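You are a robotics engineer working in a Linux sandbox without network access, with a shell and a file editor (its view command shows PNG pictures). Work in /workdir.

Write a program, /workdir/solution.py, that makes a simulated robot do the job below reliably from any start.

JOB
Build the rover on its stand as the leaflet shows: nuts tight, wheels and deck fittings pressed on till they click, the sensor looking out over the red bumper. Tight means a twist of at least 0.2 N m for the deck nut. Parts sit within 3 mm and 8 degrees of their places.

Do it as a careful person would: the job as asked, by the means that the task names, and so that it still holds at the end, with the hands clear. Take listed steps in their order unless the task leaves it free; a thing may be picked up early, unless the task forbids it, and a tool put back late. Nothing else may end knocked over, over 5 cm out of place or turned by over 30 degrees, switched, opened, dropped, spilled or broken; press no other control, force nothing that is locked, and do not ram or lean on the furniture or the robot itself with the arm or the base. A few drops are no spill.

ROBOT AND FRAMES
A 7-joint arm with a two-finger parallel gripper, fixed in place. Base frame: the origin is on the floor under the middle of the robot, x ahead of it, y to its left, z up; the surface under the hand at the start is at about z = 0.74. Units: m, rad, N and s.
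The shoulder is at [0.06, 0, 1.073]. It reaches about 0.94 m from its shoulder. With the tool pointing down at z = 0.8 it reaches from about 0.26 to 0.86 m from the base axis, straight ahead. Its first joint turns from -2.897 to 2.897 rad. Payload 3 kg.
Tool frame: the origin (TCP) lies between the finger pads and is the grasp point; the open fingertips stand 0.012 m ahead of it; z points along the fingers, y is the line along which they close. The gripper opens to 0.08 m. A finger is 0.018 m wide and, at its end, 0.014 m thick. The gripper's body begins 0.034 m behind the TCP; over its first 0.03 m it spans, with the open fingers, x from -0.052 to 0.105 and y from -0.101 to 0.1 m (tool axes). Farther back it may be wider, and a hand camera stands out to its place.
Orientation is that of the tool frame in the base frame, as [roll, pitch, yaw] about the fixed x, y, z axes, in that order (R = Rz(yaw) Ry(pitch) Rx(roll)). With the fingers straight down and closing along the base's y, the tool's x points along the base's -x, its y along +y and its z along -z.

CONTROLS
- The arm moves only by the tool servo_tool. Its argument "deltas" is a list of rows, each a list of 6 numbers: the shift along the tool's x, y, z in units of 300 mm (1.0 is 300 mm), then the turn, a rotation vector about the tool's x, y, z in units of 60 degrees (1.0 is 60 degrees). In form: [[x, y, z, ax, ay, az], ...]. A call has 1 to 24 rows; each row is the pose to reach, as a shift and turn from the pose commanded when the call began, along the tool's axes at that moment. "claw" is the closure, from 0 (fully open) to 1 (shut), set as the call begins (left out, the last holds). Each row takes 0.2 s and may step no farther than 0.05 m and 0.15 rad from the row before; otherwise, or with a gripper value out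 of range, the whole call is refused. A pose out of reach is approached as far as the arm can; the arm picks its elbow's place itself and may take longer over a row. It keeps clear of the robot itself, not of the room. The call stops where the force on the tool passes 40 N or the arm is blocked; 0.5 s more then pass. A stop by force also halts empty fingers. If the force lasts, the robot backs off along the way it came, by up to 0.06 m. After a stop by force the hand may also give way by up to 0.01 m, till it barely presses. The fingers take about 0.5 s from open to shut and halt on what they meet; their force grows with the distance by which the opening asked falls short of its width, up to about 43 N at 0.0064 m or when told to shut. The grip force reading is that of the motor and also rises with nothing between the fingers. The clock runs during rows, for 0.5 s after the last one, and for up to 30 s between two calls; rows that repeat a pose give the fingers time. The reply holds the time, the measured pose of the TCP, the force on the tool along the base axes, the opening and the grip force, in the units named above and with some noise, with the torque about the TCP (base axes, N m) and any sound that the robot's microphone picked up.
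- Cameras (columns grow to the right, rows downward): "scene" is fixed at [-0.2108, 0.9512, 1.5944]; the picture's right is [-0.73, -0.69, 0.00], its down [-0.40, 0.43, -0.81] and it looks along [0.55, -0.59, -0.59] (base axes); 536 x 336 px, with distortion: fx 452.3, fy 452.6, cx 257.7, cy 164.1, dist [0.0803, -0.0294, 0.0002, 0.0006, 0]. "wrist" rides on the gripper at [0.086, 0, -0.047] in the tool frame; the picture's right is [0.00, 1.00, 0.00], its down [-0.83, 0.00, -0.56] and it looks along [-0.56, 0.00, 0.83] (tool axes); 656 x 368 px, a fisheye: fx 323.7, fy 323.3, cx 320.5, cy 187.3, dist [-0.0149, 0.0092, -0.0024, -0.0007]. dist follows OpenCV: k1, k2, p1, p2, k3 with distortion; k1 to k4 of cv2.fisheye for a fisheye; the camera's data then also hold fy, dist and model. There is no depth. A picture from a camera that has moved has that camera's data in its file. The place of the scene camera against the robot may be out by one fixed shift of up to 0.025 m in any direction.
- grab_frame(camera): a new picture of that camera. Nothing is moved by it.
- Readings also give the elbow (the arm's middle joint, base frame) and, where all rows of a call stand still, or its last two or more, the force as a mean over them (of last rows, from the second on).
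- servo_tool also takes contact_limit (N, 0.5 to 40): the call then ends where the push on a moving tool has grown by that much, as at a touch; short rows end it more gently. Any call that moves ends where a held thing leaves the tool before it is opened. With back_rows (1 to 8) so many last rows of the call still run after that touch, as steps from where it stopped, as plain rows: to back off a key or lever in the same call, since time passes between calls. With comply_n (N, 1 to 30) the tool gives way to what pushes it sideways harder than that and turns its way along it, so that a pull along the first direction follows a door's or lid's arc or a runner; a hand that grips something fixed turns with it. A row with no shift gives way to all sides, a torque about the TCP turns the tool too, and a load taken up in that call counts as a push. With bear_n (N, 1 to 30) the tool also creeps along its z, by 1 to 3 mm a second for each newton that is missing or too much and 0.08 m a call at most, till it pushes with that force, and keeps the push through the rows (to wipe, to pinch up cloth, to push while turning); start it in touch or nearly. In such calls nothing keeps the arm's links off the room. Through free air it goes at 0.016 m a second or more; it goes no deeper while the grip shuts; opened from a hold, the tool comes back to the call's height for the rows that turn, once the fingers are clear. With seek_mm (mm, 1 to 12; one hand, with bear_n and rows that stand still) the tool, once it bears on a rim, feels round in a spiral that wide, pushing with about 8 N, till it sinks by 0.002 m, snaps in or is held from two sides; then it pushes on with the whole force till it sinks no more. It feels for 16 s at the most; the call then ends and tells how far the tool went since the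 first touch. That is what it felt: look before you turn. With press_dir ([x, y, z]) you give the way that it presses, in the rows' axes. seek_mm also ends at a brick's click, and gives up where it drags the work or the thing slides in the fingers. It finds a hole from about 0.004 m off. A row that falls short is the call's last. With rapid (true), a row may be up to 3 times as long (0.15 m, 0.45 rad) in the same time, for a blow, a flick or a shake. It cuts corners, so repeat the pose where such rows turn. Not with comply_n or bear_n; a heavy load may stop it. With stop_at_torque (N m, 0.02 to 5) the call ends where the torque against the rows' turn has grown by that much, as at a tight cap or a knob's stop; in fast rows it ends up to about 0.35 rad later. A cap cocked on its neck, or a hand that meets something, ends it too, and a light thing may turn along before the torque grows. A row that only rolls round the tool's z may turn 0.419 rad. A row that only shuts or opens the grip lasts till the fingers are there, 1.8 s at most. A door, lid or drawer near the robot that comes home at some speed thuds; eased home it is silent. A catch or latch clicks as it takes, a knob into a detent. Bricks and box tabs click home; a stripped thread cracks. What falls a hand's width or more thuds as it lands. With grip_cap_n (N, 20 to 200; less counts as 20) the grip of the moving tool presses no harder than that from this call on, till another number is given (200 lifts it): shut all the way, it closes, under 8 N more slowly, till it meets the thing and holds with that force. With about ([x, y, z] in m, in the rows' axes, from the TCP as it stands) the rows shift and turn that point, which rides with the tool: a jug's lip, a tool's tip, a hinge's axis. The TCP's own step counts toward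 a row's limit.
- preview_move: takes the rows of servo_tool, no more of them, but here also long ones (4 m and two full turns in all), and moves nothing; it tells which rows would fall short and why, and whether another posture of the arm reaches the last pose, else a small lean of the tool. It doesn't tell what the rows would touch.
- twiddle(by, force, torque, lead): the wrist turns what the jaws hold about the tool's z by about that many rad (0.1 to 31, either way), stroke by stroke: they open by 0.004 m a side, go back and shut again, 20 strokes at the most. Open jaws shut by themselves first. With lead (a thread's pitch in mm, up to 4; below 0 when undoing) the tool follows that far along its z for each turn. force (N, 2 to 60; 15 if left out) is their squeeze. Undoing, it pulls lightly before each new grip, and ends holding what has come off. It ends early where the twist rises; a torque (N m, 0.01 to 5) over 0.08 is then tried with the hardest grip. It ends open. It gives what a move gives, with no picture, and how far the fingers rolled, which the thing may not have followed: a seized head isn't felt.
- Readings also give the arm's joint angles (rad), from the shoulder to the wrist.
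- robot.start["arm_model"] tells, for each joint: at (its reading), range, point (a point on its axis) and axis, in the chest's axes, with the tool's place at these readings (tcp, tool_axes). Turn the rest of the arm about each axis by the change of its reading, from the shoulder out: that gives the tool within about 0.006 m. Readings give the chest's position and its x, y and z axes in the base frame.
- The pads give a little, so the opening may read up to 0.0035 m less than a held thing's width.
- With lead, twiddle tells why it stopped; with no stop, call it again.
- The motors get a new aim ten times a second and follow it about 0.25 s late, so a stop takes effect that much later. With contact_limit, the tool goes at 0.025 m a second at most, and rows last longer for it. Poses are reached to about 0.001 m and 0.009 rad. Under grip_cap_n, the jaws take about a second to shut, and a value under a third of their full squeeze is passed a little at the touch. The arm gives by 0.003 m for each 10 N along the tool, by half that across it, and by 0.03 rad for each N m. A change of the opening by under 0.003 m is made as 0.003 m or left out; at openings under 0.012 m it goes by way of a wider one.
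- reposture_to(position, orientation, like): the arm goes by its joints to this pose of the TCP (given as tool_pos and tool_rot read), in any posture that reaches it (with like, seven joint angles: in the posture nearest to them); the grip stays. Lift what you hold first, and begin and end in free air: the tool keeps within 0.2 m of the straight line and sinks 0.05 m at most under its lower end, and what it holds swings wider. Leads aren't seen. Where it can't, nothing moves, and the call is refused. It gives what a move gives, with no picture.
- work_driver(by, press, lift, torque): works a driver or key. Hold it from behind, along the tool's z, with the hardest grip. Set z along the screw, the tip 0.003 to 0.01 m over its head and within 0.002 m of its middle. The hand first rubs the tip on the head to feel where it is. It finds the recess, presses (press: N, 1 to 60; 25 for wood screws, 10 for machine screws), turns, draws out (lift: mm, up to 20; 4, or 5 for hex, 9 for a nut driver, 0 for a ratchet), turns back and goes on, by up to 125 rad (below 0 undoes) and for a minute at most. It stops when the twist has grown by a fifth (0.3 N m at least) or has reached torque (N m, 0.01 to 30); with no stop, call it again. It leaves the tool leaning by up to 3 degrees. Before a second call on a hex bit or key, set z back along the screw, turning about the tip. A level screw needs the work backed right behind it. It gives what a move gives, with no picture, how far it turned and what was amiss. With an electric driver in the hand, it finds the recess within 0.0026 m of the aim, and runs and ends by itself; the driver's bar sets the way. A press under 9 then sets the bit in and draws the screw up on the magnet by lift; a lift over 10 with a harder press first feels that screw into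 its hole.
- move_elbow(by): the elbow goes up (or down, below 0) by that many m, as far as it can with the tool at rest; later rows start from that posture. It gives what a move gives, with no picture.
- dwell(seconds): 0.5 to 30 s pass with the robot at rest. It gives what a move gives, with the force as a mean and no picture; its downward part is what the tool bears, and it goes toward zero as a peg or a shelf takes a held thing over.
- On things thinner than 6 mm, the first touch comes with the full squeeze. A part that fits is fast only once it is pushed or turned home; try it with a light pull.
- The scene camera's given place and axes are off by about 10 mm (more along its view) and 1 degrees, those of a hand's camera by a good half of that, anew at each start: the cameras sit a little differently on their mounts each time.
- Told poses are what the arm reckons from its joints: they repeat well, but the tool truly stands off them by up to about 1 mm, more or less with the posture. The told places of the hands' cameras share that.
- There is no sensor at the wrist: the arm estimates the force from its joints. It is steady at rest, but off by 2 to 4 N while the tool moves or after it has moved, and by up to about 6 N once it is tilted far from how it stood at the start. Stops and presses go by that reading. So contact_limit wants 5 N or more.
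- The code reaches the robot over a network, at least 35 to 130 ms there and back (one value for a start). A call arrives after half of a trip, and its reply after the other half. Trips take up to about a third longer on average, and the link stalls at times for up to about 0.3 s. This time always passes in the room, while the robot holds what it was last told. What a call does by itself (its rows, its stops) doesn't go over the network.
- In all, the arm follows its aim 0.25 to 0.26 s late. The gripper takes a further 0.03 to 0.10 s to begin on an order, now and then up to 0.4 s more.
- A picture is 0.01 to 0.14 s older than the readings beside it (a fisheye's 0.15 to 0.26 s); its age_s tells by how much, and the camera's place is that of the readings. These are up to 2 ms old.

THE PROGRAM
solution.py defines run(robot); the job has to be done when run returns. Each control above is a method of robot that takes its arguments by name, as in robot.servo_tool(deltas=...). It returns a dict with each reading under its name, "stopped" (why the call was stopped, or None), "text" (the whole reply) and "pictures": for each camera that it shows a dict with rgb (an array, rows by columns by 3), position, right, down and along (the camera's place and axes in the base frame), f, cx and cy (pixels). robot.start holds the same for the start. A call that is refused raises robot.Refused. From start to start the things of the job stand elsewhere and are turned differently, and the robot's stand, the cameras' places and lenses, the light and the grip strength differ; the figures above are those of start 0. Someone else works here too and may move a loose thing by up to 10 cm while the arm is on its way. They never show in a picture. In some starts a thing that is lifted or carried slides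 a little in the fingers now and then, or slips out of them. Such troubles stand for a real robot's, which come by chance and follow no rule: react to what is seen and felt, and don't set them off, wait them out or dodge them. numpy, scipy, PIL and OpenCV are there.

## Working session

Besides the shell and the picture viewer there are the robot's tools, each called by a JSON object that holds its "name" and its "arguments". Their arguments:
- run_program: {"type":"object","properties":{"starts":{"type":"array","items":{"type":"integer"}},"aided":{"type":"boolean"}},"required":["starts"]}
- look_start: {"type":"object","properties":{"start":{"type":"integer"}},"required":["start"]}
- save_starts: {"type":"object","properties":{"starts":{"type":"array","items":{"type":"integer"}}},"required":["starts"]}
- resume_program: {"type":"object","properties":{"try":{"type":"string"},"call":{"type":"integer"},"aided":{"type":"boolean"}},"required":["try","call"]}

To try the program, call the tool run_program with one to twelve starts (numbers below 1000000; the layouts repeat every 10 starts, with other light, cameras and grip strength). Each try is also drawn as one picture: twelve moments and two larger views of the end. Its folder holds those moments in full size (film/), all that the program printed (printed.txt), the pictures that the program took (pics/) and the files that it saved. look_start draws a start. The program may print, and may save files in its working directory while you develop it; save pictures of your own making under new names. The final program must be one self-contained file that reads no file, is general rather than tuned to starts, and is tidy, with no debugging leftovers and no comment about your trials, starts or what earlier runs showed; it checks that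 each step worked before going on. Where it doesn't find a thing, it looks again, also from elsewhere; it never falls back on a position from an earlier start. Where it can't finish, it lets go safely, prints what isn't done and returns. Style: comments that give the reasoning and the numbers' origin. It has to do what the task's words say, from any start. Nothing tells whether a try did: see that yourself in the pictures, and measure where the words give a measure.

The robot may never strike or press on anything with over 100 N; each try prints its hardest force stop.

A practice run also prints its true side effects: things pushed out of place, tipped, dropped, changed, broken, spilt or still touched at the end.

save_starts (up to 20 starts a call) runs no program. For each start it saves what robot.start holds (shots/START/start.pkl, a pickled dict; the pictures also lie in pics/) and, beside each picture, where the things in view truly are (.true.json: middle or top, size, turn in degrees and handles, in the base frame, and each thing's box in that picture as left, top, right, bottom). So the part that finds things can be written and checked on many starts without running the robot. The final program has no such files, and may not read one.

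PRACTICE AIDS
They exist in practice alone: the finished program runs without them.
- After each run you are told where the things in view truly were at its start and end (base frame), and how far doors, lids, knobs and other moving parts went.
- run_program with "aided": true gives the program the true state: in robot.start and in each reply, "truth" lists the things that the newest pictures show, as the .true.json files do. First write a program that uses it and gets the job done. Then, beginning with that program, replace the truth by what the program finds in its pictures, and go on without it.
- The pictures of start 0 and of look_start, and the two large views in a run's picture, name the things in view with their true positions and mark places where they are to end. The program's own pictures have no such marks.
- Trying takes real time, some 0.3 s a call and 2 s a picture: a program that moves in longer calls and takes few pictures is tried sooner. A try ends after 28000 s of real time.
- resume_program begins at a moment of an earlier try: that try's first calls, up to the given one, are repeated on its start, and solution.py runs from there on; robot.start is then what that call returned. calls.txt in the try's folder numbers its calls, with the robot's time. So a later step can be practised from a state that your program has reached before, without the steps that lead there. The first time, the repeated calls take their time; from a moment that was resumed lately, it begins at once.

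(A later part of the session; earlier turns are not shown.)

```bash
cd /workdir; wc -l runs/026_start50322/log.txt; head -150 runs/026_start50322/log.txt | cut -c1-220
```

```text
642 runs/026_start50322/log.txt
[2 t2 c1] chassis [0.3247 0.4515 0.7945] [np.float64(0.6293076550394354)]
[20 t32 c10] mount [ 0.3999  5.5588 -1.4752] [-5.1498 -2.9899 -0.071 ] 0.8769 [0.3362 0.449  0.7945]
[20 t32 c11] gather deck [np.float64(0.79)]
[20 t32 c20] gather wheel [np.float64(0.58), np.float64(0.57), np.float64(0.52), np.float64(0.44)]
[20 t32 c20] gather control unit [np.float64(0.53)]
[20 t32 c21] gather power pack [np.float64(0.57), np.float64(0.13)]
[20 t32 c23] gather motor [np.float64(0.59), np.float64(0.57), np.float64(0.5), np.float64(0.49)]
[20 t32 c23] gather nut [np.float64(0.63), np.float64(0.48)]
[20 t32 c23] gather beacon [np.float64(0.7), np.float64(0.67)]
[20 t32 c24] gather sensor [np.float64(0.68)]
[20 t32 c26] gather spacer [np.float64(0.65), np.float64(0.65)]
[22 t60 c26] close wheel [-0.0085  0.6361  0.7735] 0.4391 [np.float64(0.67)]
[23 t62 c26] == CHECKPOINT 23 survey
[23 t62 c33] MOVE beacon [0.4456 0.4906 0.7483] cost 4.7738 to [0.1759 0.6399 0.7483] [-0.5    0.866  0.   ]
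[25 t73 c34] confirm beacon [0.86] 0.9307 [-0.25 -0.05  0.21] [-0.01 -6.31 -0.  ] truth beacon light off [0.1 0.  0.2] yaw 56.0 tilt 90
[27 t78 c34] gripped beacon 0.0232 0.024 [ 0.03 -0.31  0.8 ] [ 0.27 -0.11 -0.31] [-0.3  2.5  1.8] lean 35.0014
[33 t95 c35]     servo_tool deltas=7 contact_limit=7 F [-0.9, -0.9, 2.8] M [0.09, -0.16, 0.0] w 0.0232 ['stopped in row 7: TOUCH']
[33 t95 c35] put beacon [-0.08  0.11  0.36] [-0.11  0.01 -0.08]
[37 t99 c35] == CHECKPOINT 37 power pack
[37 t99 c35] FIT power pack [0.1302 0.7671 0.7501] cost 1.882
[39 t102 c36] confirm power pack [0.81] 0.8895 [-0.2  -0.46  0.02] [ 0.01 -0.02 -0.35] truth power pack off [ 0.4 -0.3  1.1] yaw -38.0 tilt 0
[41 t108 c36] gripped power pack 0.0333 0.034 [ 0.36 -0.7  -0.59] [ 0.29  0.09 -0.13] [ 0.2  2.  -1.8] lean 0.0397
[45 t117 c38] in hand power pack 0.718 0.718 -0.0105 0.0333 truth power pack off [ 0.2  0.7 -0.7] yaw 135.0 tilt 0
[45 t117 c38] rover 0.7615 403.7432 [-0.04 -0.2   0.  ] [ 0.   -0.   -0.03] truth power pack off [  0.1   1.1 -24.2] yaw 135.0 tilt 0
[47 t121 c38]     servo_tool deltas=8 contact_limit=10 F [-0.8, -0.6, 2.1] M [0.27, -0.17, 0.26] w 0.0333 ['stopped in row 8: TOUCH']
[47 t121 c38]    short 0.1517 [-0.74 -0.14 -0.  ] [0.09 0.1  0.25]
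[47 t121 c38]    short 0.1517 [-0.74 -0.14 -0.  ] [0.09 0.1  0.25]
[47 t121 c38]    short 0.1517 [-0.74 -0.14 -0.  ] [0.09 0.1  0.25]
[50 t124 c38] seated power pack 0.8361 177.5216 [-0.47  0.63  0.09] [-0.08 -0.48 -0.29] truth power pack off [-0.9  0.1  1. ] yaw 135.0 tilt 0
[51 t126 c38] == CHECKPOINT 51 power pack
[51 t126 c38] FIT motor [0.2314 0.3382 0.7515] cost 3.7652
[53 t127 c38] confirm motor [0.49, 0.32] 0.7162 [-0.27  0.06  0.05] [-0.   -0.03  0.14] truth drive motor off [0.2 0.1 0.4] yaw 8.0 tilt 90
[55 t133 c38] gripped motor 0.0182 0.019 [ 0.16 -0.13  0.21] [0.06 0.37 0.07] [0.  1.  0.2] lean 0.0472
[58 t137 c39] in hand motor 0.5955 0.5955 -0.26 0.0182 truth drive motor off [-0.   0.4 -0.4] yaw 45.0 tilt 90
[58 t137 c39] rover 0.697 428.5075 [-0.58 -0.27  0.  ] [-0.   -0.    0.39] truth power pack off [-0.6  0.7  6.8] yaw 135.0 tilt 0
[60 t141 c39]     servo_tool deltas=8 contact_limit=10 F [-1.2, -0.4, 0.8] M [0.17, -0.1, 0.12] w 0.0182 ['stopped in row 8: TOUCH']
[60 t141 c39]    short -0.2427 [0.09 0.26 0.  ] [-0.32  0.08  0.07]
[60 t141 c39]    short -0.2427 [0.09 0.26 0.  ] [-0.32  0.08  0.07]
[60 t141 c39]    short -0.2427 [0.09 0.26 0.  ] [-0.32  0.08  0.07]
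[63 t144 c39] seated motor 0.7282 105.5425 [-0.45 -0.05  0.08] [-0.03  0.02 -0.2 ] truth drive motor off [0.  0.1 0.5] yaw 45.0 tilt 90
[64 t146 c39] == CHECKPOINT 64 motor
[64 t146 c39] FIT motor [0.1418 0.5306 0.7514] cost 1.5575
[66 t148 c40] confirm motor [0.57, 0.36] 0.7777 [ 0.18 -0.09  0.11] [-0.    0.02  0.78] truth drive motor off [-0.2  0.5  0.3] yaw -139.0 tilt 90
[68 t153 c40] gripped motor 0.0182 0.019 [-0.09  0.12  0.1 ] [ 0.24 -0.2   0.08] [ 2.3 -1.  -2.6] lean 0.045
[71 t158 c40] in hand motor 0.4141 0.4141 -0.0529 0.0182 truth drive motor off [-0.1  0.  -0.2] yaw -134.0 tilt 90
[71 t158 c40] rover 0.7074 341.6473 [-0.38  0.27  0.  ] [ 0.   -0.   -0.39] truth power pack off [-0.2  0.8  6.8] yaw 135.0 tilt 0
[73 t162 c40]     servo_tool deltas=8 contact_limit=10 F [-2.0, -0.2, 0.6] M [0.02, -0.26, -0.01] w 0.0182 ['stopped in row 8: TOUCH']
[73 t162 c40]    short 0.0434 [ 0.04  0.17 -0.  ] [-0.21  0.07  0.31]
[73 t162 c40]    short 0.0434 [ 0.04  0.17 -0.  ] [-0.21  0.07  0.31]
[73 t162 c40]    short 0.0434 [ 0.04  0.17 -0.  ] [-0.21  0.07  0.31]
[76 t164 c41] seated motor 0.6311 94.1328 [ 0.09 -0.52 -0.17] [-0.05  0.78  0.45] truth drive motor off [-0.4  0.4  0.5] yaw -135.0 tilt 90
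[77 t166 c41] == CHECKPOINT 77 motor
[77 t166 c41] MOVE motor [0.2637 0.5725 0.7515] cost 2.8118 to [0.1539 0.5561 0.7515] [0. 0. 1.]
[79 t169 c41] confirm motor [0.49, 0.37] 0.629 [ 0.33 -0.13 -0.19] [-0.02 -0.01 -0.05] truth drive motor off [ 0.9 -0.3  0.3] yaw 67.0 tilt 90
[81 t175 c41] gripped motor 0.0614 0.062 [-0.25  0.6  -0.28] [-0.08  0.19 -0.1 ] [0.6 0.5 0.7] lean 0.0182
[85 t182 c42]     servo_tool deltas=7 contact_limit=7 F [-0.2, -0.3, 0.4] M [0.21, -0.11, 0.15] w 0.0614 ['stopped in row 6: TOUCH']
[85 t182 c42] put motor [0.01 0.27 0.02] [-0.   -0.09  0.09]
[89 t186 c42] == CHECKPOINT 89 motor
[89 t186 c42] FIT motor [0.1459 0.5559 0.7515] cost 1.4067
[91 t190 c42] confirm motor [0.52, 0.3] 0.7272 [-1.42  1.2  -0.07] [ 0.    0.04 -0.49] truth drive motor off [-0.3 -1.4  0.4] yaw 89.0 tilt 90
[93 t195 c42] gripped motor 0.0182 0.019 [-0.32 -0.09 -0.26] [-0.2  -0.04 -0.02] [ 0.2 -0.3 -1. ] lean 0.0426
[96 t199 c43] in hand motor 0.5964 0.5964 0.0531 0.0182 truth drive motor off [ 1.9 -0.1  0.1] yaw 46.0 tilt 90
[96 t199 c43] rover 0.5922 356.0437 [0.05 0.41 0.  ] [ 0.   -0.   -0.12] truth power pack off [0.1 0.5 6.8] yaw 135.0 tilt 0
[98 t203 c43]     servo_tool deltas=8 contact_limit=10 F [0.3, -0.2, 0.7] M [0.1, 0.04, 0.11] w 0.0182 ['stopped in row 8: TOUCH']
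[98 t203 c43]    short 2.7773 [-0.67  0.9   0.  ] [-0.03 -0.24  0.08]
[99 t204 c43]     servo_tool deltas=3 bear_n=12 press_dir=[ 0.005 -0.001  1.   ] F [0.1, -0.6, 11.3] M [0.33, -0.21, 0.11] w 0.0182 []
[99 t204 c43]    short 1.6773 [-0.89  0.26  0.  ] [-0.09 -1.16  0.08]
[99 t204 c43]    short 1.6773 [-0.89  0.26  0.  ] [-0.09 -1.16  0.08]
[103 t208 c43] seated motor 0.5757 105.5759 [0.35 0.01 0.82] [ 0.08 -0.89  0.25] truth drive motor off [-1.5 -1.1 -1.5] yaw 45.0 tilt 90
[103 t208 c43] ASKEW 4.2298
[109 t218 c43] seated motor 0.5722 203.2936 [ 0.62 -0.27  0.19] [-0.03  0.22  0.4 ] truth drive motor off [-1.5 -1.1 -1.5] yaw 45.0 tilt 90
[109 t218 c44] ASKEW 4.8696
[109 t218 c44] TROUBLE the motor does not sit on its seat
[110 t220 c44] == CHECKPOINT 110 motor
[116 t230 c44] rover 0.678 1248.044 [ 0.09 -0.03  0.  ] [-0.   -0.    0.15] truth power pack off [-0.   0.4  6.8] yaw 135.0 tilt 0
[116 t230 c44] confirm motor [0.5, 0.33] 0.8188 [-0.13  0.04  0.03] [-0.02  0.02  0.05] truth drive motor off [0.2 0.4 0.5] yaw -120.0 tilt 90
[116 t230 c45] gather motor [np.float64(0.5)]
[116 t230 c46] MOVE motor [0.1912 0.4524 0.7515] cost 2.9006 to [0.1709 0.5275 0.7515] [0. 0. 1.]
[118 t234 c46] confirm motor [0.55, 0.35] 0.7393 [-0.36  0.43 -0.18] [ 0.03 -0.03  0.47] truth drive motor off [0.8 0.6 0.3] yaw -120.0 tilt 90
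[120 t240 c46] gripped motor 0.0616 0.062 [-0.59 -0.44 -0.17] [ 0.08 -0.09  0.02] [0.3 0.  0. ] lean 0.0291
[124 t247 c46]     servo_tool deltas=7 contact_limit=7 F [-0.3, 2.0, 0.0] M [0.03, -0.03, 0.11] w 0.0616 ['stopped in row 7: TOUCH']
[124 t247 c46] put motor [-0.67 -1.16 -0.51] [ 0.26  0.09 -0.17]
[128 t251 c46] == CHECKPOINT 128 motor
[128 t251 c46] FIT motor [0.1779 0.5237 0.7515] cost 1.4759
[130 t254 c47] confirm motor [0.49, 0.36] 0.7153 [-0.14 -0.62 -0.05] [-0.   -0.04 -0.49] truth drive motor off [0.4 0.  0.5] yaw -120.0 tilt 90
[132 t260 c47] gripped motor 0.0182 0.019 [-0.39  0.08  0.15] [ 0.04 -0.04  0.01] [-0.2  0.   0. ] lean 0.0384
[136 t268 c48] in hand motor 0.1513 0.5447 4.1055 0.0182 truth drive motor off [-0.1  0.5 -3.2] yaw 45.0 tilt 90
[136 t268 c48] SLID
[136 t268 c48] rover 0.7221 322.622 [ 0.12  0.41 -0.  ] [-0.  0.  0.] truth power pack off [0.2 0.1 6.8] yaw 135.0 tilt 0
[138 t271 c48]     servo_tool deltas=10 contact_limit=10 F [-0.4, 1.2, 1.2] M [0.12, -0.19, 0.19] w 0.0182 ['stopped in row 3: TOUCH']
[138 t271 c48]    short 22.6867 [ 0.57 -1.09 -0.  ] [ 0.44  0.32 -0.31]
[139 t272 c48]     servo_tool deltas=3 bear_n=12 press_dir=[-0.005  0.008  1.   ] F [-3.6, 0.0, 13.3] M [0.28, -0.18, 0.2] w 0.0182 []
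[139 t272 c48]    short 22.4867 [ 0.64 -1.17 -0.  ] [-0.02  0.32  0.03]
[140 t289 c48]     servo_tool deltas=3 bear_n=12 press_dir=[-0.005 -0.     1.   ] seek_mm=6 F [-1.1, -1.2, 4.4] M [0.33, -0.09, 0.03] w 0.0182 ['the tool went since the first touch: [-0.0054, 0.0029, 0.0]']
[140 t289 c48]    short 22.5867 [-0.98 -7.18  0.  ] [0.21 0.04 0.55]
[141 t290 c48] TROUBLE the motor did not find its seat
[142 t291 c48] == CHECKPOINT 142 motor
[147 t303 c50]     servo_tool deltas=4 contact_limit=7 F [-0.1, 2.7, 0.0] M [-0.12, -0.27, 0.07] w 0.0182 ['stopped in row 4: TOUCH']
[147 t303 c50] put motor [-1.09 -1.16  0.07] [-0.01  0.52 -0.29]
[156 t315 c50] rover 0.6526 1320.2608 [-0.06 -0.48  0.  ] [-0.   -0.   -0.06] truth power pack off [-0.1 -0.6  6.8] yaw 135.0 tilt 0
[156 t315 c51] confirm motor [0.48, 0.35] 0.8423 [-1.25 -0.81  0.08] [-0.04  0.02 -0.13] truth drive motor off [ 0.3 -0.5  0.4] yaw -121.0 tilt 90
[156 t315 c51] FIT motor [0.1773 0.5255 0.7514] cost 1.4785
[158 t320 c51] confirm motor [0.52, 0.39] 0.7234 [-0.28  0.17 -0.03] [ 0.01 -0.03  0.18] truth drive motor off [ 0.6 -0.3  0.4] yaw -121.0 tilt 90
[160 t324 c51] gripped motor 0.0182 0.019 [ 0.48 -0.36 -0.6 ] [ 0.02  0.09 -0.07] [-1.1 -0.1 -1.6] lean 0.0261
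[164 t333 c53] in hand motor 0.4941 0.4941 -0.1926 0.0182 truth drive motor off [-0.4 -0.1  0.1] yaw 45.0 tilt 90
[164 t333 c53] rover 0.7401 318.5129 [ 0.02  0.45 -0.  ] [-0.    0.    0.04] truth power pack off [ 0.2 -0.9  6.8] yaw 135.0 tilt 0
[166 t336 c53]     servo_tool deltas=10 contact_limit=10 F [-0.2, -0.6, 3.0] M [0.1, -0.1, 0.19] w 0.0182 ['stopped in row 3: TOUCH']
[166 t336 c53]    short 23.4402 [ 1.12 -0.71  0.  ] [0.02 0.62 0.02]
[167 t337 c53]     servo_tool deltas=3 bear_n=12 press_dir=[-0.012  0.     1.   ] F [0.2, 0.0, 11.8] M [0.17, -0.05, 0.2] w 0.0182 []
[167 t337 c53]    short 23.2402 [ 1.05 -0.64  0.  ] [-0.09  0.5   0.02]
[168 t354 c53]     servo_tool deltas=3 bear_n=12 press_dir=[-0.01  -0.002  1.   ] seek_mm=6 F [-1.1, -1.9, 9.2] M [0.34, -0.24, 0.1] w 0.0182 ['the tool went since the first touch: [-0.0037, 0.0031, 0.0]']
[168 t354 c53]    short 23.2402 [ 0.63 -5.31  0.  ] [ 0.04  0.22 -0.5 ]
[170 t356 c53] TROUBLE the motor did not find its seat
[171 t357 c53] == CHECKPOINT 171 motor
[176 t368 c55]     servo_tool deltas=4 contact_limit=7 F [-0.6, 1.0, 0.8] M [0.08, -0.22, 0.0] w 0.0182 ['stopped in row 3: TOUCH']
[176 t368 c55] put motor [-0.5   0.08  0.88] [-0.11  0.4  -0.35]
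[185 t381 c55] rover 0.6342 1289.724 [-0.03 -0.85  0.  ] [-0.   -0.   -0.02] truth power pack off [-0.4 -0.3  6.8] yaw 135.0 tilt 0
[185 t381 c56] confirm motor [0.46, 0.36] 0.8198 [-0.7   0.14  0.04] [-0.03 -0.    0.01] truth drive motor off [0.3 0.1 0.5] yaw -120.0 tilt 90
[185 t381 c56] FIT motor [0.1783 0.5261 0.7515] cost 1.5092
[187 t385 c56] confirm motor [0.49, 0.4] 0.7463 [ 0.05  0.06 -0.06] [-0.01 -0.03 -0.08] truth drive motor off [0.3 0.  0.4] yaw -120.0 tilt 90
[189 t390 c56] gripped motor 0.0182 0.019 [-0.47  0.2   0.28] [ 0.1  -0.03  0.33] [0.8 0.4 1.2] lean 0.2824
[193 t399 c57] in hand motor 0.5626 0.5626 -0.7314 0.0182 truth drive motor off [ 0.3 -0.3  0.6] yaw 45.0 tilt 90
[193 t399 c58] rover 0.7388 317.7352 [ 0.05  0.45 -0.  ] [-0.    0.   -0.01] truth power pack off [-0.1 -0.6  6.8] yaw 135.0 tilt 0
[195 t402 c58]     servo_tool deltas=10 contact_limit=10 F [-1.1, 0.4, 1.4] M [0.03, -0.21, -0.01] w 0.0184 ['stopped in row 3: TOUCH']
[195 t402 c58]    short 23.4221 [ 1.35 -0.44  0.  ] [ 0.5   0.3  -0.53]
[196 t403 c58]     servo_tool deltas=3 bear_n=12 press_dir=[-0.009  0.009  1.   ] F [-3.3, -0.4, 9.9] M [0.07, -0.31, 0.0] w 0.0184 []
[196 t403 c58]    short 23.3221 [ 1.2  -0.44  0.  ] [ 0.38  0.19 -0.53]
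[197 t420 c58]     servo_tool deltas=3 bear_n=12 press_dir=[-0.007  0.007  1.   ] seek_mm=6 F [-1.4, -1.3, 6.0] M [0.18, -0.36, -0.05] w 0.0184 ['the tool went since the first touch: [-0.0049, 0.0034, 0.0]']
[197 t420 c58]    short 23.4221 [ 0.21 -6.52  0.  ] [ 0.32 -0.04 -0.53]
[199 t421 c58] TROUBLE the motor did not find its seat
[200 t422 c58] == CHECKPOINT 200 motor
[205 t434 c60]     servo_tool deltas=4 contact_limit=7 F [-1.0, -0.7, -0.3] M [0.25, -0.13, 0.02] w 0.0184 ['stopped in row 4: TOUCH']
[205 t434 c60] put motor [-0.81 -0.46  0.79] [ 0.    0.17 -0.  ]
[214 t447 c60] rover 0.6367 1316.9461 [-0.11 -0.57  0.  ] [-0.   -0.   -0.01] truth power pack off [ 0.6 -0.1  6.8] yaw 135.0 tilt 0
[214 t447 c61] confirm motor [0.45, 0.33] 0.8371 [-1.83  0.55 -0.04] [-0.03 -0.01 -0.45] truth drive motor off [0.4 0.2 0.4] yaw -121.0 tilt 90
[214 t447 c61] FIT motor [0.1794 0.5272 0.7514] cost 1.5171
[216 t451 c61] confirm motor [0.46, 0.4] 0.7222 [ 0.01 -0.07  0.01] [-0.03  0.01  0.28] truth drive motor off [0.4 0.3 0.4] yaw -121.0 tilt 90
[218 t457 c61] gripped motor 0.0182 0.019 [-0.32 -0.14  0.46] [0.06 0.13 0.24] [1.2 1.5 1.4] lean 0.3175
[222 t465 c62] in hand motor 0.4805 0.4805 -0.1233 0.0182 truth drive motor off [-0.1  0.1 -0.7] yaw 44.0 tilt 90
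[222 t465 c63] rover 0.7252 320.5324 [-0.16  0.35  0.  ] [ 0.   -0.    0.03] truth power pack off [ 0.9 -0.3  6.8] yaw 135.0 tilt 0
[224 t468 c63]     servo_tool deltas=10 contact_limit=10 F [0.2, -0.4, 1.5] M [0.2, 0.12, 0.25] w 0.0184 ['stopped in row 3: TOUCH']
[224 t468 c63]    short 23.7014 [ 1.07 -1.08  0.01] [ 0.21  0.47 -0.22]
[225 t469 c63]     servo_tool deltas=3 bear_n=12 press_dir=[-0.014  0.004  1.   ] F [1.2, -1.1, 12.9] M [0.28, 0.03, 0.2] w 0.0184 []
[225 t469 c63]    short 23.5014 [ 0.79 -0.65  0.  ] [ 0.21  0.24 -0.22]
[226 t486 c63]     servo_tool deltas=3 bear_n=12 press_dir=[-0.01   0.004  1.   ] seek_mm=6 F [0.8, -2.0, 7.8] M [0.17, -0.16, -0.04] w 0.0184 ['the tool went since the first touch: [-0.0058, 0.0005, -0.0002]']
[226 t486 c63]    short 23.2014 [-3.03 -5.18 -0.02] [0.02 0.07 0.29]
[228 t487 c63] TROUBLE the motor did not find its seat
[229 t488 c63] == CHECKPOINT 229 motor
[234 t500 c65]     servo_tool deltas=4 contact_limit=7 F [0.9, 0.6, 2.9] M [0.1, -0.08, 0.12] w 0.0184 ['stopped in row 4: TOUCH']
[234 t500 c65] put motor [-0.26 -0.49  1.19] [-0.11  0.34 -0.35]
```

```bash
cd /workdir; grep -vc " ok " v/dry300.txt; grep -v " ok .*\[\]" v/dry300.txt | head; cat src/h_scene.py
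```

```text
1
308 STUCK there is no way to take a beacon [(array([-217., -146.]), 0.87)] takes 22 cpu 41 ['there is no way to take a beacon', 'there is no way to take a beacon']


# ---------------------------------------------------------------------------
# What lies where
# ---------------------------------------------------------------------------
HIGH, CLOSE = 0.38, 0.21  # viewing distances: from above the leaflet, and for exact poses
ON_SEAT = np.r_[[0.7 * MM] * 3, [1 * DEG] * 3]  # the play of a part on its seat


class Scene:
    def __init__(self, arm):
        self.arm = arm
        self.chassis = self.leaflet = self.table = None
        self.fixed, self.parts = [], []

    def bodies(self, *but):
        return [b for b in self.fixed + self.parts if b is not self.arm.load and b not in but]

    def room(self, *but):
        return Room(self.bodies(*but), self.leaflet)

    def loose(self, kind=None):
        return [p for p in self.parts if not p.fitted and kind in (None, p.kind)]

    def at(self, x, y):
        """The point on the table at this place in the chassis' axes."""
        return np.r_[apply(self.chassis.T, [x, y, 0])[:2], TABLE_Z]

    def look(self, target, distance, facing=None, tilt=15, part=None):
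        """A picture of the target, as nearly from this distance, heading and tilt as the arm can; None if it can't.

        If the target is a part, views in which other things hide it count as worse."""
        facing = heading(target) if facing is None else facing
        room, views = self.room(), []
        turns = 0, 25, -25, 50, -50, 90, -90, 130, -130
        for more, turned, steeper in itertools.product((0, 0.05, 0.1), turns, (0, 15, 30)):
            ahead = level(facing + turned * DEG)
            along = np.sin((tilt + steeper) * DEG) * ahead - np.cos((tilt + steeper) * DEG) * EZ
            camera = frame(along, np.cross(ahead, along), target - (distance + more) * along)
            hiding = 250 * hidden(part, camera[:3, 3], self.bodies(part)) if part else 0
            views.append((500 * more + abs(turned) + 1.2 * steeper + hiding, camera @ inv(CAMERA)))
        views = [T for _, T in sorted(views, key=lambda v: v[0]) if room.height(T) > room.floor + 0.012]
        views = [T for T, strain in zip(views, self.arm.strain(views, room)) if strain < 2.5]
        for T in itertools.islice((T for T in views if room.clearance(T, OPEN) > 0.9 * FAR), 4):
            try:
                self.arm.travel(T, room)
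                return self.arm.picture()
            except Trouble as trouble:
                note("look:", trouble)  #D
                continue
        return None

    def find_chassis(self):
        """Look at the blue patches of the first pictures, then all over the table.  Returns a picture of it."""
        first = self.arm.reading["pictures"]
        pictures = Picture(first["scene"]), Picture(first["wrist"], hand=fingers(self.arm.T, self.arm.opening))
        patches = [b for p in pictures for b in blobs(p, p.labels, ROVER.key, ROVER.rests[0][2, 3])]
        spots = [spot for spot, area in sorted(patches, key=lambda b: -b[1])
                 if area > 0.002 and 0.3 < np.hypot(*spot[:2]) < 0.9]
        for spot in spots[:3] + [0.6 * level(a * DEG) for a in (0, 30, -30, 60, -60)]:
            picture = self.look(np.r_[spot[:2], TABLE_Z], HIGH)
            found = search(ROVER, 1, [picture], [], lambda p: True, **UNTRUE) if picture else []
            note("chassis", spot, [p.score for p in found])  #D
            if found and found[0].score > FAIR:
                self.chassis = Part(ROVER, levelled(found[0].T))
                self.fixed = [self.chassis, Body(STAND, self.chassis.T)]
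                return picture
        raise Trouble("the chassis is nowhere to be seen")

    def survey(self):
        """Find the chassis, the leaflet and the parts, and true up the camera's mount on the way."""
        pictures = [self.find_chassis()]
        back = heading(-self.chassis.T[:, 0])
        pictures += [self.look(self.at(-0.03, y), HIGH) for y in (-0.16, -0.36, 0.16, 0.36)]
        pictures = [p for p in pictures if p]
        self.leaflet = find_leaflet(pictures, self.chassis)
        if not self.leaflet:
            pictures += filter(None, [self.look(self.at(-0.2, y), HIGH + 0.05, back) for y in (0.15, -0.15)])
            self.leaflet = find_leaflet(pictures, self.chassis)
        if not self.leaflet:
            raise Trouble("the leaflet, which the arm has to keep off, is nowhere to be seen")
        middle = self.chassis.middle
        close = [p for p in (self.look(middle, CLOSE, back + a * DEG, tilt) for a, tilt in
                             ((100, 20), (55, 35), (0, 15), (-55, 35), (-100, 20))) if p]
        for _ in range(2):  # the second time, each picture starts close to the truth
            self.arm.mount, share = calibrate(self.chassis, close + pictures, self.arm.mount)
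        self.fixed[1].T = self.chassis.T
        for picture in pictures:
            picture.T = picture.told @ self.arm.mount
        self.leaflet = find_leaflet(pictures, self.chassis) or self.leaflet
        note("mount", self.arm.mount[:3, 3] / MM, rotvec(self.arm.mount) / MM, share, self.chassis.T[:3, 3])  #D
        if share < 0.4:
            raise Trouble("the chassis does not look as the leaflet shows it")
        self.gather(pictures + close)
        self.sweep()
        for wheel in self.loose(KINDS["wheel"]):
            under = shift(*wheel.T[:2, 3], TABLE_Z) @ rot_z(heading(wheel.T[:, 2]) + np.pi / 2)
            self.fixed.append(Body(CRADLE, under))
        outline = np.vstack([b.points[:, :2] for b in self.bodies()])
        self.table = cv2.convexHull(outline.astype(np.float32))

    def sweep(self):
        """While parts are missing, look the whole work place over from one side and then from the other."""
        for turned in (45, -45):
            if self.missing():
                spots = [self.at(x, y) for y in (-0.4, -0.2, 0, 0.2, 0.4) for x in (0.13, -0.13)]
                views = [self.look(spot, 0.27, heading(spot) + turned * DEG, 20) for spot in spots]
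                views = [p for p in views if p]
                self.gather(views, fallen=True)
                for spot in spots[::3]:
                    self.gather_askew(views, spot)

    def missing(self):
        return {kind: n for kind in KINDS.values() if (n := kind.count - sum(p.kind is kind for p in self.parts)) > 0}

    def on_table(self, spots, margin=-0.01):
        """Which spots are on the work place and not on or behind the leaflet, whose print shows the parts too."""
        x, y, _ = apply(inv(self.chassis.T), spots).T
        _, aside, before = apply(inv(self.leaflet.T), spots).T
        return (-0.33 < x) & (x < 0.4) & (abs(y) < 0.7) & ((before > margin) | (abs(aside) > LEAFLET_WIDTH / 2 + 0.04))

    def around(self, spot, radius):
        return lambda spots: self.on_table(spots, 0.02) & (np.linalg.norm((spots - spot)[..., :2], axis=-1) < radius)

    def gather(self, pictures, fallen=False):
        """Add the missing parts that these pictures show.  A doubtful one gets a close look first."""
        doubtful = []
        for kind, wanted in self.missing().items():
            found = search(kind, wanted, pictures, self.bodies() + [self.leaflet], self.on_table, fallen)
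            note("gather", kind.name, [round(p.score, 2) for p in found])  #D
            self.parts += [p for p in found[:wanted] if p.score > SURE]
            doubtful += [p for p in found[:wanted + 2] if p.score <= SURE]
        for guess in sorted(doubtful, key=lambda p: -p.score):
            if guess.kind in self.missing() and not any(overlap(guess, p) for p in near(guess, self.parts, 0)):
                picture = self.look(guess.middle, CLOSE - 0.03, part=guess)
                found = search(guess.kind, 1, [picture], self.bodies() + [self.leaflet],
                               lambda spot: np.linalg.norm(spot - guess.middle) < 0.03, fallen) if picture else []
                note("close", guess.kind.name, guess.middle, guess.score, [round(p.score, 2) for p in found])  #D
                self.parts += [p for p in found[:1] if p.score > FAIR]

    def gather_askew(self, pictures, spot):
        """Add a missing part that lies on or against something near the spot, if close looks bear it out."""
        for kind in self.missing():
            known = self.bodies() + [self.leaflet]
            views = [p for p in pictures if np.linalg.norm(p.eye - spot) < 0.45 and p.inside(p.project(spot))]
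            part = rummage(kind, views[:5], known, self.around(spot, 0.2)) if views else None
            note("askew", kind.name, part and (part.score, part.share, part.middle))  #D
            if part and part.score > 0.12:
                views = self.views(part.middle, CLOSE - 0.03, (0, 75, -75), part)
                again = rummage(kind, views, known, self.around(part.middle, 0.06)) if len(views) > 1 else None
                judge(part, views, known, ASKEW, reaches=WIDE)
                part = again if again and again.score * again.weight > part.score * part.weight else part
                note("askew close", part.score, part.share, mm(part.T), truly(part))  #D
                if len(views) > 1 and part.score > (0.15 if part.share > 0.7 else 0.8 * FAIR):
                    part.vouched = True
                    self.parts.append(part)

    def confirm(self, part, pictures):
        """Fit a loose part anew to close pictures.  Returns whether it is still there."""
        others = self.bodies(part)
        rivals = [Part(part.kind, part.T @ flip) for flip in part.kind.flips]
        rivals = [p for p in rivals if abs(p.points[:, 2].min() - part.points[:, 2].min()) < MM]
        # Some views hardly tell a part from its flipped self; then what was seen before stands.
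        best = max(rivals, key=lambda p: judge(p, pictures, others, reaches=WIDE) + 0.07 * (p is rivals[0]))
        note("confirm", part.kind.name, [round(float(p.score), 2) for p in rivals], best.share, mm(inv(part.T) @ best.T), truly(best))  #D
        # In the hand's shadow the paints may fail, but not the edges.
        there = bool(best.score > FAIR or best.share > (0.5 if len(pictures) > 1 else 0.3 if part.vouched else 0.65))
        part.weight = best.weight
        if part.vouched and len(pictures) == 1 and part.weight < GLIMPSE:  # it is hidden from here, but was just seen
            return True
        if there:  # how a round part is turned about its axis can't be seen, so that stays as it was
            part.T = best.T if part.kind.fold else frame(best.T[:3, 2], part.T[:3, 0], best.T[:3, 3])
        return there

    def views(self, spot, distance, turns=(0, 60, -60), part=None):
        return [p for p in (self.look(spot, distance, heading(spot) + a * DEG, 25, part) for a in turns) if p]

    def look_under_rover(self):
        """Slanting pictures from all four sides show what has rolled under the rover's edge, into its shade."""
        edges = [self.at(x, y) for x, y in ((0.08, 0), (0, 0.05), (-0.08, 0), (0, -0.05))]
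        pictures = [p for p in (self.look(e + 0.03 * EZ, 0.22, heading(self.at(0, 0) - e), 40) for e in edges) if p]
        self.gather(pictures, fallen=True)
        self.gather_askew(pictures, self.chassis.middle)
        spots = [self.at(x, y) for x in np.arange(-0.14, 0.15, 0.04) for y in np.arange(-0.12, 0.13, 0.04)]
        for kind in self.missing():
            part = trace(kind, pictures, self.bodies(), spots) if kind.key == COLOUR["white"] else None
            if part and part.share > 0.4:  # chance outlines stay under that
                part.vouched = self.confirm(part, self.views(part.middle, CLOSE, (0, 75, -75), part) + pictures)
                self.parts += [part] * part.vouched

    def review(self, spot):
        """Look a place over: strike off the loose parts that are gone from it, and find what is missing."""
        spot = np.r_[spot[:2], TABLE_Z + 0.02]
        pictures = self.views(spot, 0.25)
        self.refit_rover(pictures)
        for part in self.loose():
            if np.linalg.norm(part.middle - spot) < 0.16 and seeing(part, pictures, 3):
                part.vouched = self.confirm(part, seeing(part, pictures, 3))
                if not part.vouched and (part.weight > GLIMPSE or self.arm.failed_at(part)):  # else it is just hidden
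                    self.parts.remove(part)
        self.gather(pictures, fallen=True)
        self.gather_askew(pictures, spot)
        if self.missing() and np.linalg.norm(spot - self.chassis.middle) < 0.3:
            self.look_under_rover()
        self.sweep()

    def seated(self, part, offset=0):
        """Whether the part is seen on its seat, or this far off; if one picture leaves a doubt, from more sides."""
        def sits(pictures, least):
            seen, free = Part(part.kind, moved(part.T, offset)), Part(part.kind, part.T)
            others = near(part, self.bodies())
            share, _ = fit(seen, pictures, others, ON_SEAT, reaches=(3, 2, 2))
            note("seated", part.kind.name, share, _, mm(inv(part.T) @ seen.T), truly(part))  #D
            # With one end up on a wall, a long part still meets many of its edges, but more if the fit may tilt it.
            askew = part.kind.name in ("power pack", "motor", "deck") and \
                fit(free, pictures, others, ASKEW, reaches=WIDE)[0] > share + 0.1 and free.off(part.T) > 3.5 * MM
            note("ASKEW", free.off(part.T) / MM) if askew else 0  #D
            return share > least and not askew

        return sits([self.arm.picture()], 0.3) or sits(self.views(part.middle, CLOSE), 0.2)

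    def refit_rover(self, pictures):
        """The chassis has about a millimetre of play in its stand.  Follow it, with all that is on it."""
        fitted = [p for p in self.parts if p.fitted]
        decks = [p for p in fitted if p.kind.name == "deck"]
        body = decks[0] if decks else self.chassis
        seen = Body(body.shape, body.T)
        others = self.bodies(body) + ([self.arm.load] if self.arm.load else [])
        share, weight = fit(seen, pictures, others, np.array([1.5 * MM, 1.5 * MM, 0.01 * MM, 1e-5, 1e-5, 1.5 * DEG]))
        note("rover", share, weight, mm(inv(body.T) @ seen.T), truly(seen))  #D
        if share > 0.5 and weight > 30:
            change = seen.T @ inv(body.T)
            change = frame(EZ, change[:3, 0], change[:3, 3])  # squared up, or rounding errors would treble each time
            for part in [self.chassis] + fitted:
                part.T = change @ part.T
```

```bash
cd /workdir; cat src/i_job.py src/j_job.py
```

```text
# ---------------------------------------------------------------------------
# Handling one part
# ---------------------------------------------------------------------------
# How well the camera places a part between the pads, in the tool's axes.
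IN_HAND = np.array([1.2 * MM, 0.8 * MM, 1 * MM, 0.3 * DEG, 2 * DEG, 0.3 * DEG])
TOUCH = 7  # N: just above the noise of the force reading


class Hand:
    def __init__(self, arm, scene):
        self.arm, self.scene = arm, scene
        self.grasp = self.origin = None  # how the part in the fingers was taken, and where it lay

    def take(self, part, grasp, planner):
        """Returns False, with the part untouched, if a close look calls for a new plan."""
        arm, scene, name = self.arm, self.scene, part.kind.name
        before = part.T
        arm.failed.append(before @ grasp.hold)  # till it has worked
        arm.travel(before @ grasp.hold @ shift(z=-planner.hover), scene.room(), grasp.opening)
        if not scene.confirm(part, [arm.picture()]):
            raise Trouble(f"the {name} is not where it was")
        tool = part.T @ grasp.hold
        distance, angle = gap(before @ grasp.hold, tool)
        if distance > 5 * MM or angle > 8 * DEG or planner.entry(tool, grasp.opening) < 0.5 * GAP:
            arm.failed.pop()
            return False
        for limit in (TOUCH, TOUCH + 3):  # a single touch may be the reading's noise
            if arm.line(tool, 0.005, contact_limit=limit) or gap(arm.T, tool)[0] < 3 * MM:
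                break
        else:
            self.withdraw()
            raise Trouble(f"the fingers met something on their way round the {name}")
        error = inv(tool) @ arm.T
        arm.grip(0)
        note("gripped", name, arm.opening, grasp.width, mm(error), arm.force, "lean", lean(tool) / DEG)  #D
        if not grasp.least - 4 * MM < arm.opening < grasp.width + 2.5 * MM:
            arm.grip(grasp.opening)
            self.withdraw()
            raise Trouble(f"the {name} is not squarely in the fingers")
        # The pads centre the part and square it up; only the arm's error along them stays.
        arm.load, arm.hold = part, grasp.hold @ shift(error[0, 3], 0, error[2, 3]) @ rot_y(rotvec(error)[1])
        self.grasp, self.origin = grasp, arm.T @ inv(arm.hold)
        if not arm.rows([moved(arm.T, step) for step in grasp.exit]) and arm.reading["stopped"] or not self.holding():
            raise Trouble(f"the {name} did not come along")
        arm.failed.pop()
        return True

    def holding(self):
        return self.arm.opening > self.grasp.least - 5 * MM

    def withdraw(self):
        self.arm.line(self.arm.T @ shift(z=-HOVER))

    def release(self, spare):
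        """Open by this much more than the part's width, and draw the hand back."""
        self.arm.load = None
        self.arm.grip(self.arm.opening + spare + 2 * MM)  # the opening reads up to 2 mm short
        self.withdraw()

    def check_hold(self, picture):
        """See whether the part has slid down between the pads, and allow for that."""
        arm, part = self.arm, self.arm.load
        others, trials = near(part, self.scene.bodies()), []
        for drop in np.array([0, 3, 5, 7, 9, 11]) * MM:
            seen = Part(part.kind, moved(part.T, -drop * EZ))
            share, _ = fit(seen, [picture], others, IN_HAND, arm.T, (4, 3, 2, 2))
            trials.append((share, (part.middle - seen.middle)[2]))
        share, drop = max(trials)
        note("in hand", part.kind.name, trials[0][0], share, drop / MM, arm.opening, truly(arm.load, arm.T))  #D
        if share > 0.42 and drop > 2.2 * MM:  # a chance match stays under 0.4; the camera is good to 2 mm
            note("SLID")  #D
            part.T = moved(part.T, -drop * EZ)
            arm.hold = inv(part.T) @ arm.T

    def put(self, T, steps=(0.033 * EZ, 0.012 * EZ)):
        """Set the part down at T, coming in by these steps.  It may hang up to 12 mm lower than it was taken."""
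        arm, part = self.arm, self.arm.load
        arm.travel(moved(T @ arm.hold, steps[0]), self.scene.room())
        tool = T @ arm.hold
        if arm.rows([moved(tool, step) for step in steps], contact_limit=TOUCH + 3):
            arm.line(moved(tool, -0.008 * EZ), 0.003, contact_limit=TOUCH)
        note("put", part.kind.name, mm(inv(T) @ part.T))  #D
        if not self.holding():
            raise Trouble(f"the {part.kind.name} has slipped out")
        if gap(arm.T, tool)[0] > 0.012 and T is not self.origin:
            arm.line(moved(arm.T, 0.03 * EZ))
            raise Trouble(f"something is where the {part.kind.name} was to be set down")
        arm.line(moved(arm.T, 0.7 * MM * EZ))  # so that it does not spring when it is let go
        part.T, part.vouched = T, False
        self.release(self.grasp.opening - self.grasp.width if T is self.origin else 2 * RELEASE)

    def put_back(self):
        self.put(self.origin, self.grasp.exit[::-1])

    def install(self, seat, goal):
        """Fit the part in the hand; goal is its pose on the seat, in the chassis' frame."""
        arm, scene = self.arm, self.scene
        part, chassis, name = arm.load, scene.chassis, arm.load.kind.name
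        way = chassis.T[:3, :3] @ seat.way

        def tool(short):
            return moved(chassis.T @ goal @ arm.hold, -way * short)

        def short():
            return (tool(0)[:3, 3] - arm.T[:3, 3]) @ way

        def engaged():
            """Past the rim, no shorter than a slide in the pads explains, and on the axis but for the rover's play."""
            return short() < min(seat.entry - 3 * MM, 12 * MM) and gap(tool(short()), arm.T)[0] < 3.5 * MM

        def home():
            note("   short", short() / MM, mm(inv(tool(short())) @ arm.T))  #D
            if not self.holding():
                raise Trouble(f"the {name} has slipped out")
            return "snap" in arm.heard if seat.clicks else short() < seat.loose + 2 * MM

        def bear(force, **options):
            arm.rows([arm.T] * 3, bear_n=force, press_dir=[float(v) for v in way @ arm.T[:3, :3]], **options)

        arm.travel(tool(seat.entry + 0.025), scene.room())
        picture = arm.picture()
        self.check_hold(picture)
        scene.refit_rover([picture])
        arm.heard, seat.tries = "", seat.tries + 1
        if arm.line(tool(seat.entry + 0.011)) and self.holding():
            arm.line(tool(-0.006), 0.003, contact_limit=10)
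        # On the rim the hand feels for the hole.  Push fits catch 3 mm before home, and take up to 30 N.
        if not home() and not seat.clicks:
            bear(12)
        if not home() and (short() > 3.5 * MM or not seat.clicks):
            bear(25 if seat.clicks else 12, seek_mm=4 if seat.tries == 1 else 6)
        for force in (18, 28, 38) * seat.clicks:
            if not home() and engaged():
                arm.line(tool(-0.016), 0.002, contact_limit=force)
        done = home()
        self.ease(way)
        # A push fit that has gone part of the way on is not pulled off again: the rover would come with it.
        if not done and not engaged():
            arm.line(moved(arm.T, -way * (seat.entry + 0.025 - short())))
            raise Trouble(f"the {name} did not find its seat")
        self.finish(seat, part, chassis.T @ goal, None if done else short())

    def ease(self, way):
        """Take the push off.  The arm gives 0.3 mm for each N."""
        if -self.arm.force @ way > 6:
            self.arm.line(moved(self.arm.T, way * (self.arm.force @ way) * 0.35 * MM))

    def rescue(self, seat, part, home, tool, width):
        """Finish a part that lies on its own seat.  At home, `tool` would hold it across this width."""
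        arm = self.arm
        arm.travel(tool @ shift(z=-HOVER), self.scene.room(), width + 2 * RELEASE)
        if seat.loose:
            arm.line(moved(tool, (part.T[2, 3] - home[2, 3]) * EZ), 0.005, contact_limit=TOUCH + 3)
            arm.grip(0)
        self.finish(seat, part, home, (home - part.T)[:3, 3] @ self.scene.chassis.T[:3, :3] @ seat.way)

    def finish(self, seat, part, home, short):
        """Screw or press home a part that is this short of it (None: it clicked), leave it, and check that it sits."""
        arm, scene = self.arm, self.scene
        part.fitted, seat.part = True, part
        try:
            if seat.loose:
                self.screw(home[:3, 3])
            if arm.load or seat.loose:
                self.release(RELEASE)
            part.T = home
            if seat.loose:  # tightening turns the rover in its stand, by up to 2 degrees
                scene.refit_rover([arm.picture()])
            if not (short is None or self.press(seat, short) if seat.clicks else scene.seated(part)):
                raise Trouble(f"the {part.kind.name} does not sit on its seat")
        except Trouble:
            seat.part = arm.load = None
            scene.parts.remove(part)
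            raise
        if part.kind.name in ("nut", "wheel"):  # these shift the rover, which is best measured from above its middle
            scene.refit_rover(scene.views(scene.chassis.middle, CLOSE, (0,)))

    def press(self, seat, short):
        """Push a part home with the tips of the shut fingers.  Returns whether it clicked or was home already."""
        arm, part = self.arm, seat.part
        way = self.scene.chassis.T[:3, :3] @ seat.way
        if not self.scene.seated(part, -way * max(short, 0)):
            return False
        back = part.T[:3, 3] + way * (part.points - part.T[:3, 3]).dot(way).min()
        # On a wheel's cap it is the edge of the fingertips that bears, so the hand leans out by 11 degrees.
        tool = frame(0.2 * way - EZ, way * np.sign(arm.T[:3, 0] @ way) if abs(way[2]) < 0.5 else arm.T[:3, 0], back)
        tool = tool @ shift(-9 * MM * round(tool[:3, 0] @ way), 0, -12 * MM)
        start = moved(tool, -way * (seat.entry + 0.01))
        arm.travel(start, self.scene.room(), 0)
        arm.heard = ""
        for force in (20, 38):
            if "snap" not in arm.heard:
                arm.line(moved(tool, 0.016 * way), 0.002, contact_limit=force)
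        self.ease(way)
        short = (tool[:3, 3] - arm.T[:3, 3]) @ way
        note("pressed", short / MM, arm.heard)  #D
        arm.line(start)
        return "snap" in arm.heard or -3 * MM < short < 1 * MM

    def screw(self, axis):
        """Run the nut down its thread (1 mm pitch, about 40 rad) and tighten it to well over 0.2 N m."""
        arm = self.arm
        arm.load = None
        arm.grip(arm.opening + 9 * MM)
        arm.line(frame(-EZ, arm.T[:3, 0], np.r_[axis[:2], arm.T[2, 3]]))
        for call in range(6):  # the wrist gets about 17 rad done in a call
            risen = "stopped" in arm.call("twiddle", by=31, force=20, torque=0.45, lead=1)["text"]
            if (risen or call >= 2) and self.tight():
                return
        print("The twist of a nut could not be felt to rise; it was turned till the pads slipped.")

    def tight(self):
        """Whether the nut, tried slowly with the hardest grip, stands up to 0.22 N m within 0.15 rad."""
        arm = self.arm
        arm.rows([arm.T @ rot_z(-0.14 * k) for k in range(1, 6)])
        arm.rows([arm.T @ rot_z(0.1 * k) for k in range(1, 3)])  # takes up the joint's own friction
        arm.grip(0)
        arm.rows([arm.T @ rot_z(0.015 * k) for k in range(1, 11)], stop_at_torque=0.22)
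        tight = "torque grew" in arm.reading["text"]
        arm.grip(arm.opening + 9 * MM)
        return tight


# ---------------------------------------------------------------------------
# The job
# ---------------------------------------------------------------------------
class Stuck(Exception):
    """Trying again would not help."""


class Job:
    def __init__(self, robot):
        self.arm = Arm(robot)
        self.scene = Scene(self.arm)
        self.hand = Hand(self.arm, self.scene)
        self.steps = seats()
        self.spot = None  # where to look after a trouble, if not where the hand is
        self.baffled = 0  # how often in a row no plan was found

    def free_seats(self, kind=None):
        return [seat for step in self.steps for seat in step if kind in (None, seat.kind) and not seat.part]

    def planner(self, part, bold=False, bodies=None, targets=None):
        scene = self.scene
        bodies = scene.bodies(part) if bodies is None else bodies
        targets = targets or self.free_seats(part.kind)
        spots = free_spots(part, bodies + [scene.leaflet], scene.chassis.T, scene.table)
        return Planner(self.arm, part, bodies, scene.leaflet, scene.chassis.T, targets, spots, bold)

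    def rescue(self, part):
        """Finish a part that has come down on a seat of its own."""
        chassis = self.scene.chassis.T
        for seat in self.free_seats(part.kind):
            offset = seat.T[:3, 3] - apply(inv(chassis), part.T[:3, 3])
            short = offset @ seat.way
            home = min((chassis @ seat.T @ S for S in part.kind.alike), key=lambda T: gap(T, part.T)[1])
            if part.kind.fold and not seat.clicks and part.off(home) > 3 * MM:
                continue  # it is caught on its pocket's wall or the like, and has to come off again
            if np.linalg.norm(offset - short * seat.way) < 2.5 * MM and gap(home, part.T)[1] < 12 * DEG and \
                    -3 * MM < short < (seat.entry - MM if seat.clicks else seat.loose + 2.5 * MM):
                planner = self.planner(part, targets=[seat])
                for grasp in filter(planner.seating, grasps(part.kind, home, (0,))):
                    note("RESCUE", part.kind.name, short / MM)  #D
                    self.hand.rescue(seat, part, home, planner.seating(grasp)[1], grasp.width)
                    return True
        return False

    def fit_directly(self, part, bold):
        planner = self.planner(part, bold)
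        plan = planner.direct(part.T)
        if plan:
            grasp, seat, tool = plan
            goal = inv(self.scene.chassis.T) @ tool @ inv(grasp.hold)
            note("FIT", part.kind.name, part.middle, "cost", grasp.cost)  #D
            if self.hand.take(part, grasp, planner):
                self.hand.install(seat, goal)
        return bool(plan)

    def move(self, part, bold):
        """Set the part down where, or the way up that, it is nearer to being fitted."""
        planner = self.planner(part, bold)
        plan = planner.staged(part.T)
        if plan:
            grasp, place = plan
            note("MOVE", part.kind.name, part.middle, "cost", grasp.cost, "to", place[:3, 3], place[2, :3])  #D
            if self.hand.take(part, grasp, planner):
                self.hand.put(place)
        return bool(plan)

    def make_room(self, part, bold):
        """Move a loose neighbour that keeps the hand from the part."""
        scene = self.scene
        effort = self.planner(part, bold).effort(part.T)
        for other in sorted(near(part, scene.loose(), 0.11), key=lambda p: np.linalg.norm(p.middle - part.middle)):
            without = self.planner(part, bold, scene.bodies(part, other))
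            if without.effort(part.T) < effort - 0.3 and self.move(other, bold):
                return True
        return False

    def threatened(self, part):
        """Whether the rover, as it grows, will come to be in the way of this part."""
        scene = self.scene
        if np.linalg.norm(part.middle - scene.chassis.middle) > 0.25 or part.cleared is part.T:
            return False
        number = next(i for i, step in enumerate(self.steps) if step[0].kind is part.kind)
        now = [b for b in scene.bodies() if b not in scene.loose()]
        coming = [Body(seat.kind.shape, scene.chassis.T @ seat.T)
                  for step in self.steps[:number + 1] for seat in step if not seat.part]
        for bold in (False, True):
            effort = self.planner(part, bold, now).effort(part.T)
            if effort < np.inf:
                break
        if self.planner(part, bold, now + coming).effort(part.T) > effort + 3:
            return True
        part.cleared = part.T
        return False

    def advance(self, kind):
        """Fit one part of this kind, or bring one nearer to being fitted."""
        scene = self.scene
        if not scene.loose(kind):
            scene.review(scene.chassis.middle)
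        own = scene.loose(kind)
        if not own:
            raise Stuck(f"a {kind.name} is nowhere to be seen")
        if any(map(self.rescue, own)):
            return
        first = [p for p in scene.loose() if self.threatened(p)]
        for parts, bold in itertools.product((first, own), (False, True)):
            if any(self.fit_directly(p, bold) for p in parts if p in own) or \
                    any(action(p, bold) for action in (self.move, self.make_room) for p in parts):
                self.baffled = 0
                return
        self.spot, self.baffled = own[0].middle, self.baffled + 1
        note("BAFFLED", [(np.round(apply(inv(scene.chassis.T), p.middle) / MM), p.T[2, :3]) for p in own])  #D
        raise (Trouble if self.baffled < 3 else Stuck)(f"there is no way to take a {kind.name}")

    def empty_hand(self):
        """Put back what the hand still holds.  Returns the place that it was at."""
        arm, hand = self.arm, self.hand
        spot = apply(arm.T, [0, 0, 0 if arm.load else HOVER])
        if arm.load:
            arm.grip(0)
            if hand.holding():
                hand.put_back()
            else:
                self.scene.parts.remove(arm.load)
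                hand.release(RELEASE)  # the fingers may have shut on a stud
        return spot

    def do(self, step):
        """Carry out one step of the leaflet.  After a trouble, look the place over and go on from what is there."""
        troubled, self.baffled = False, 0
        for _ in range(16 + 6 * len(step)):
            if all(seat.part for seat in step):
                return
            try:
                if troubled:
                    spot = self.empty_hand()
                    self.scene.review(spot if self.spot is None else self.spot)
                troubled, self.spot = False, None
                self.advance(step[0].kind)
            except (Trouble, np.linalg.LinAlgError) as trouble:
                print(f"Trying again, because {trouble}.")
                note("TROUBLE", trouble)  #D
                troubled = True
                DEV["troubles"] += 1  #D
                assert DEV["troubles"] < 45  #D
            checkpoint(self, step[0].kind.name)  #D
        if not all(seat.part for seat in step):
            raise Stuck(f"a {step[0].kind.name} could not be fitted")

    def stand_clear(self):
        arm, scene = self.arm, self.scene
        try:
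            self.empty_hand()
        except Trouble:  # then set it down right here
            arm.line(moved(arm.T, (TABLE_Z - arm.T[2, 3]) * EZ), 0.005, contact_limit=TOUCH)
            self.hand.release(2 * RELEASE)
        if not (scene.chassis and scene.look(scene.chassis.middle, 0.3)):
            arm.line(moved(arm.T, HOVER * EZ))


def run(robot):
    job = Job(robot)
    try:
        job.scene.survey()
        checkpoint(job, "survey")  #D
        for step in job.steps:
            job.do(step)
    except (Trouble, Stuck, np.linalg.LinAlgError) as reason:
        print(f"Giving up, because {reason}.")
    left = [seat.kind.name for seat in job.free_seats()]
    print("Not fitted: " + ", ".join(left) + "." if left else "The rover is built.")
    job.stand_clear()
```

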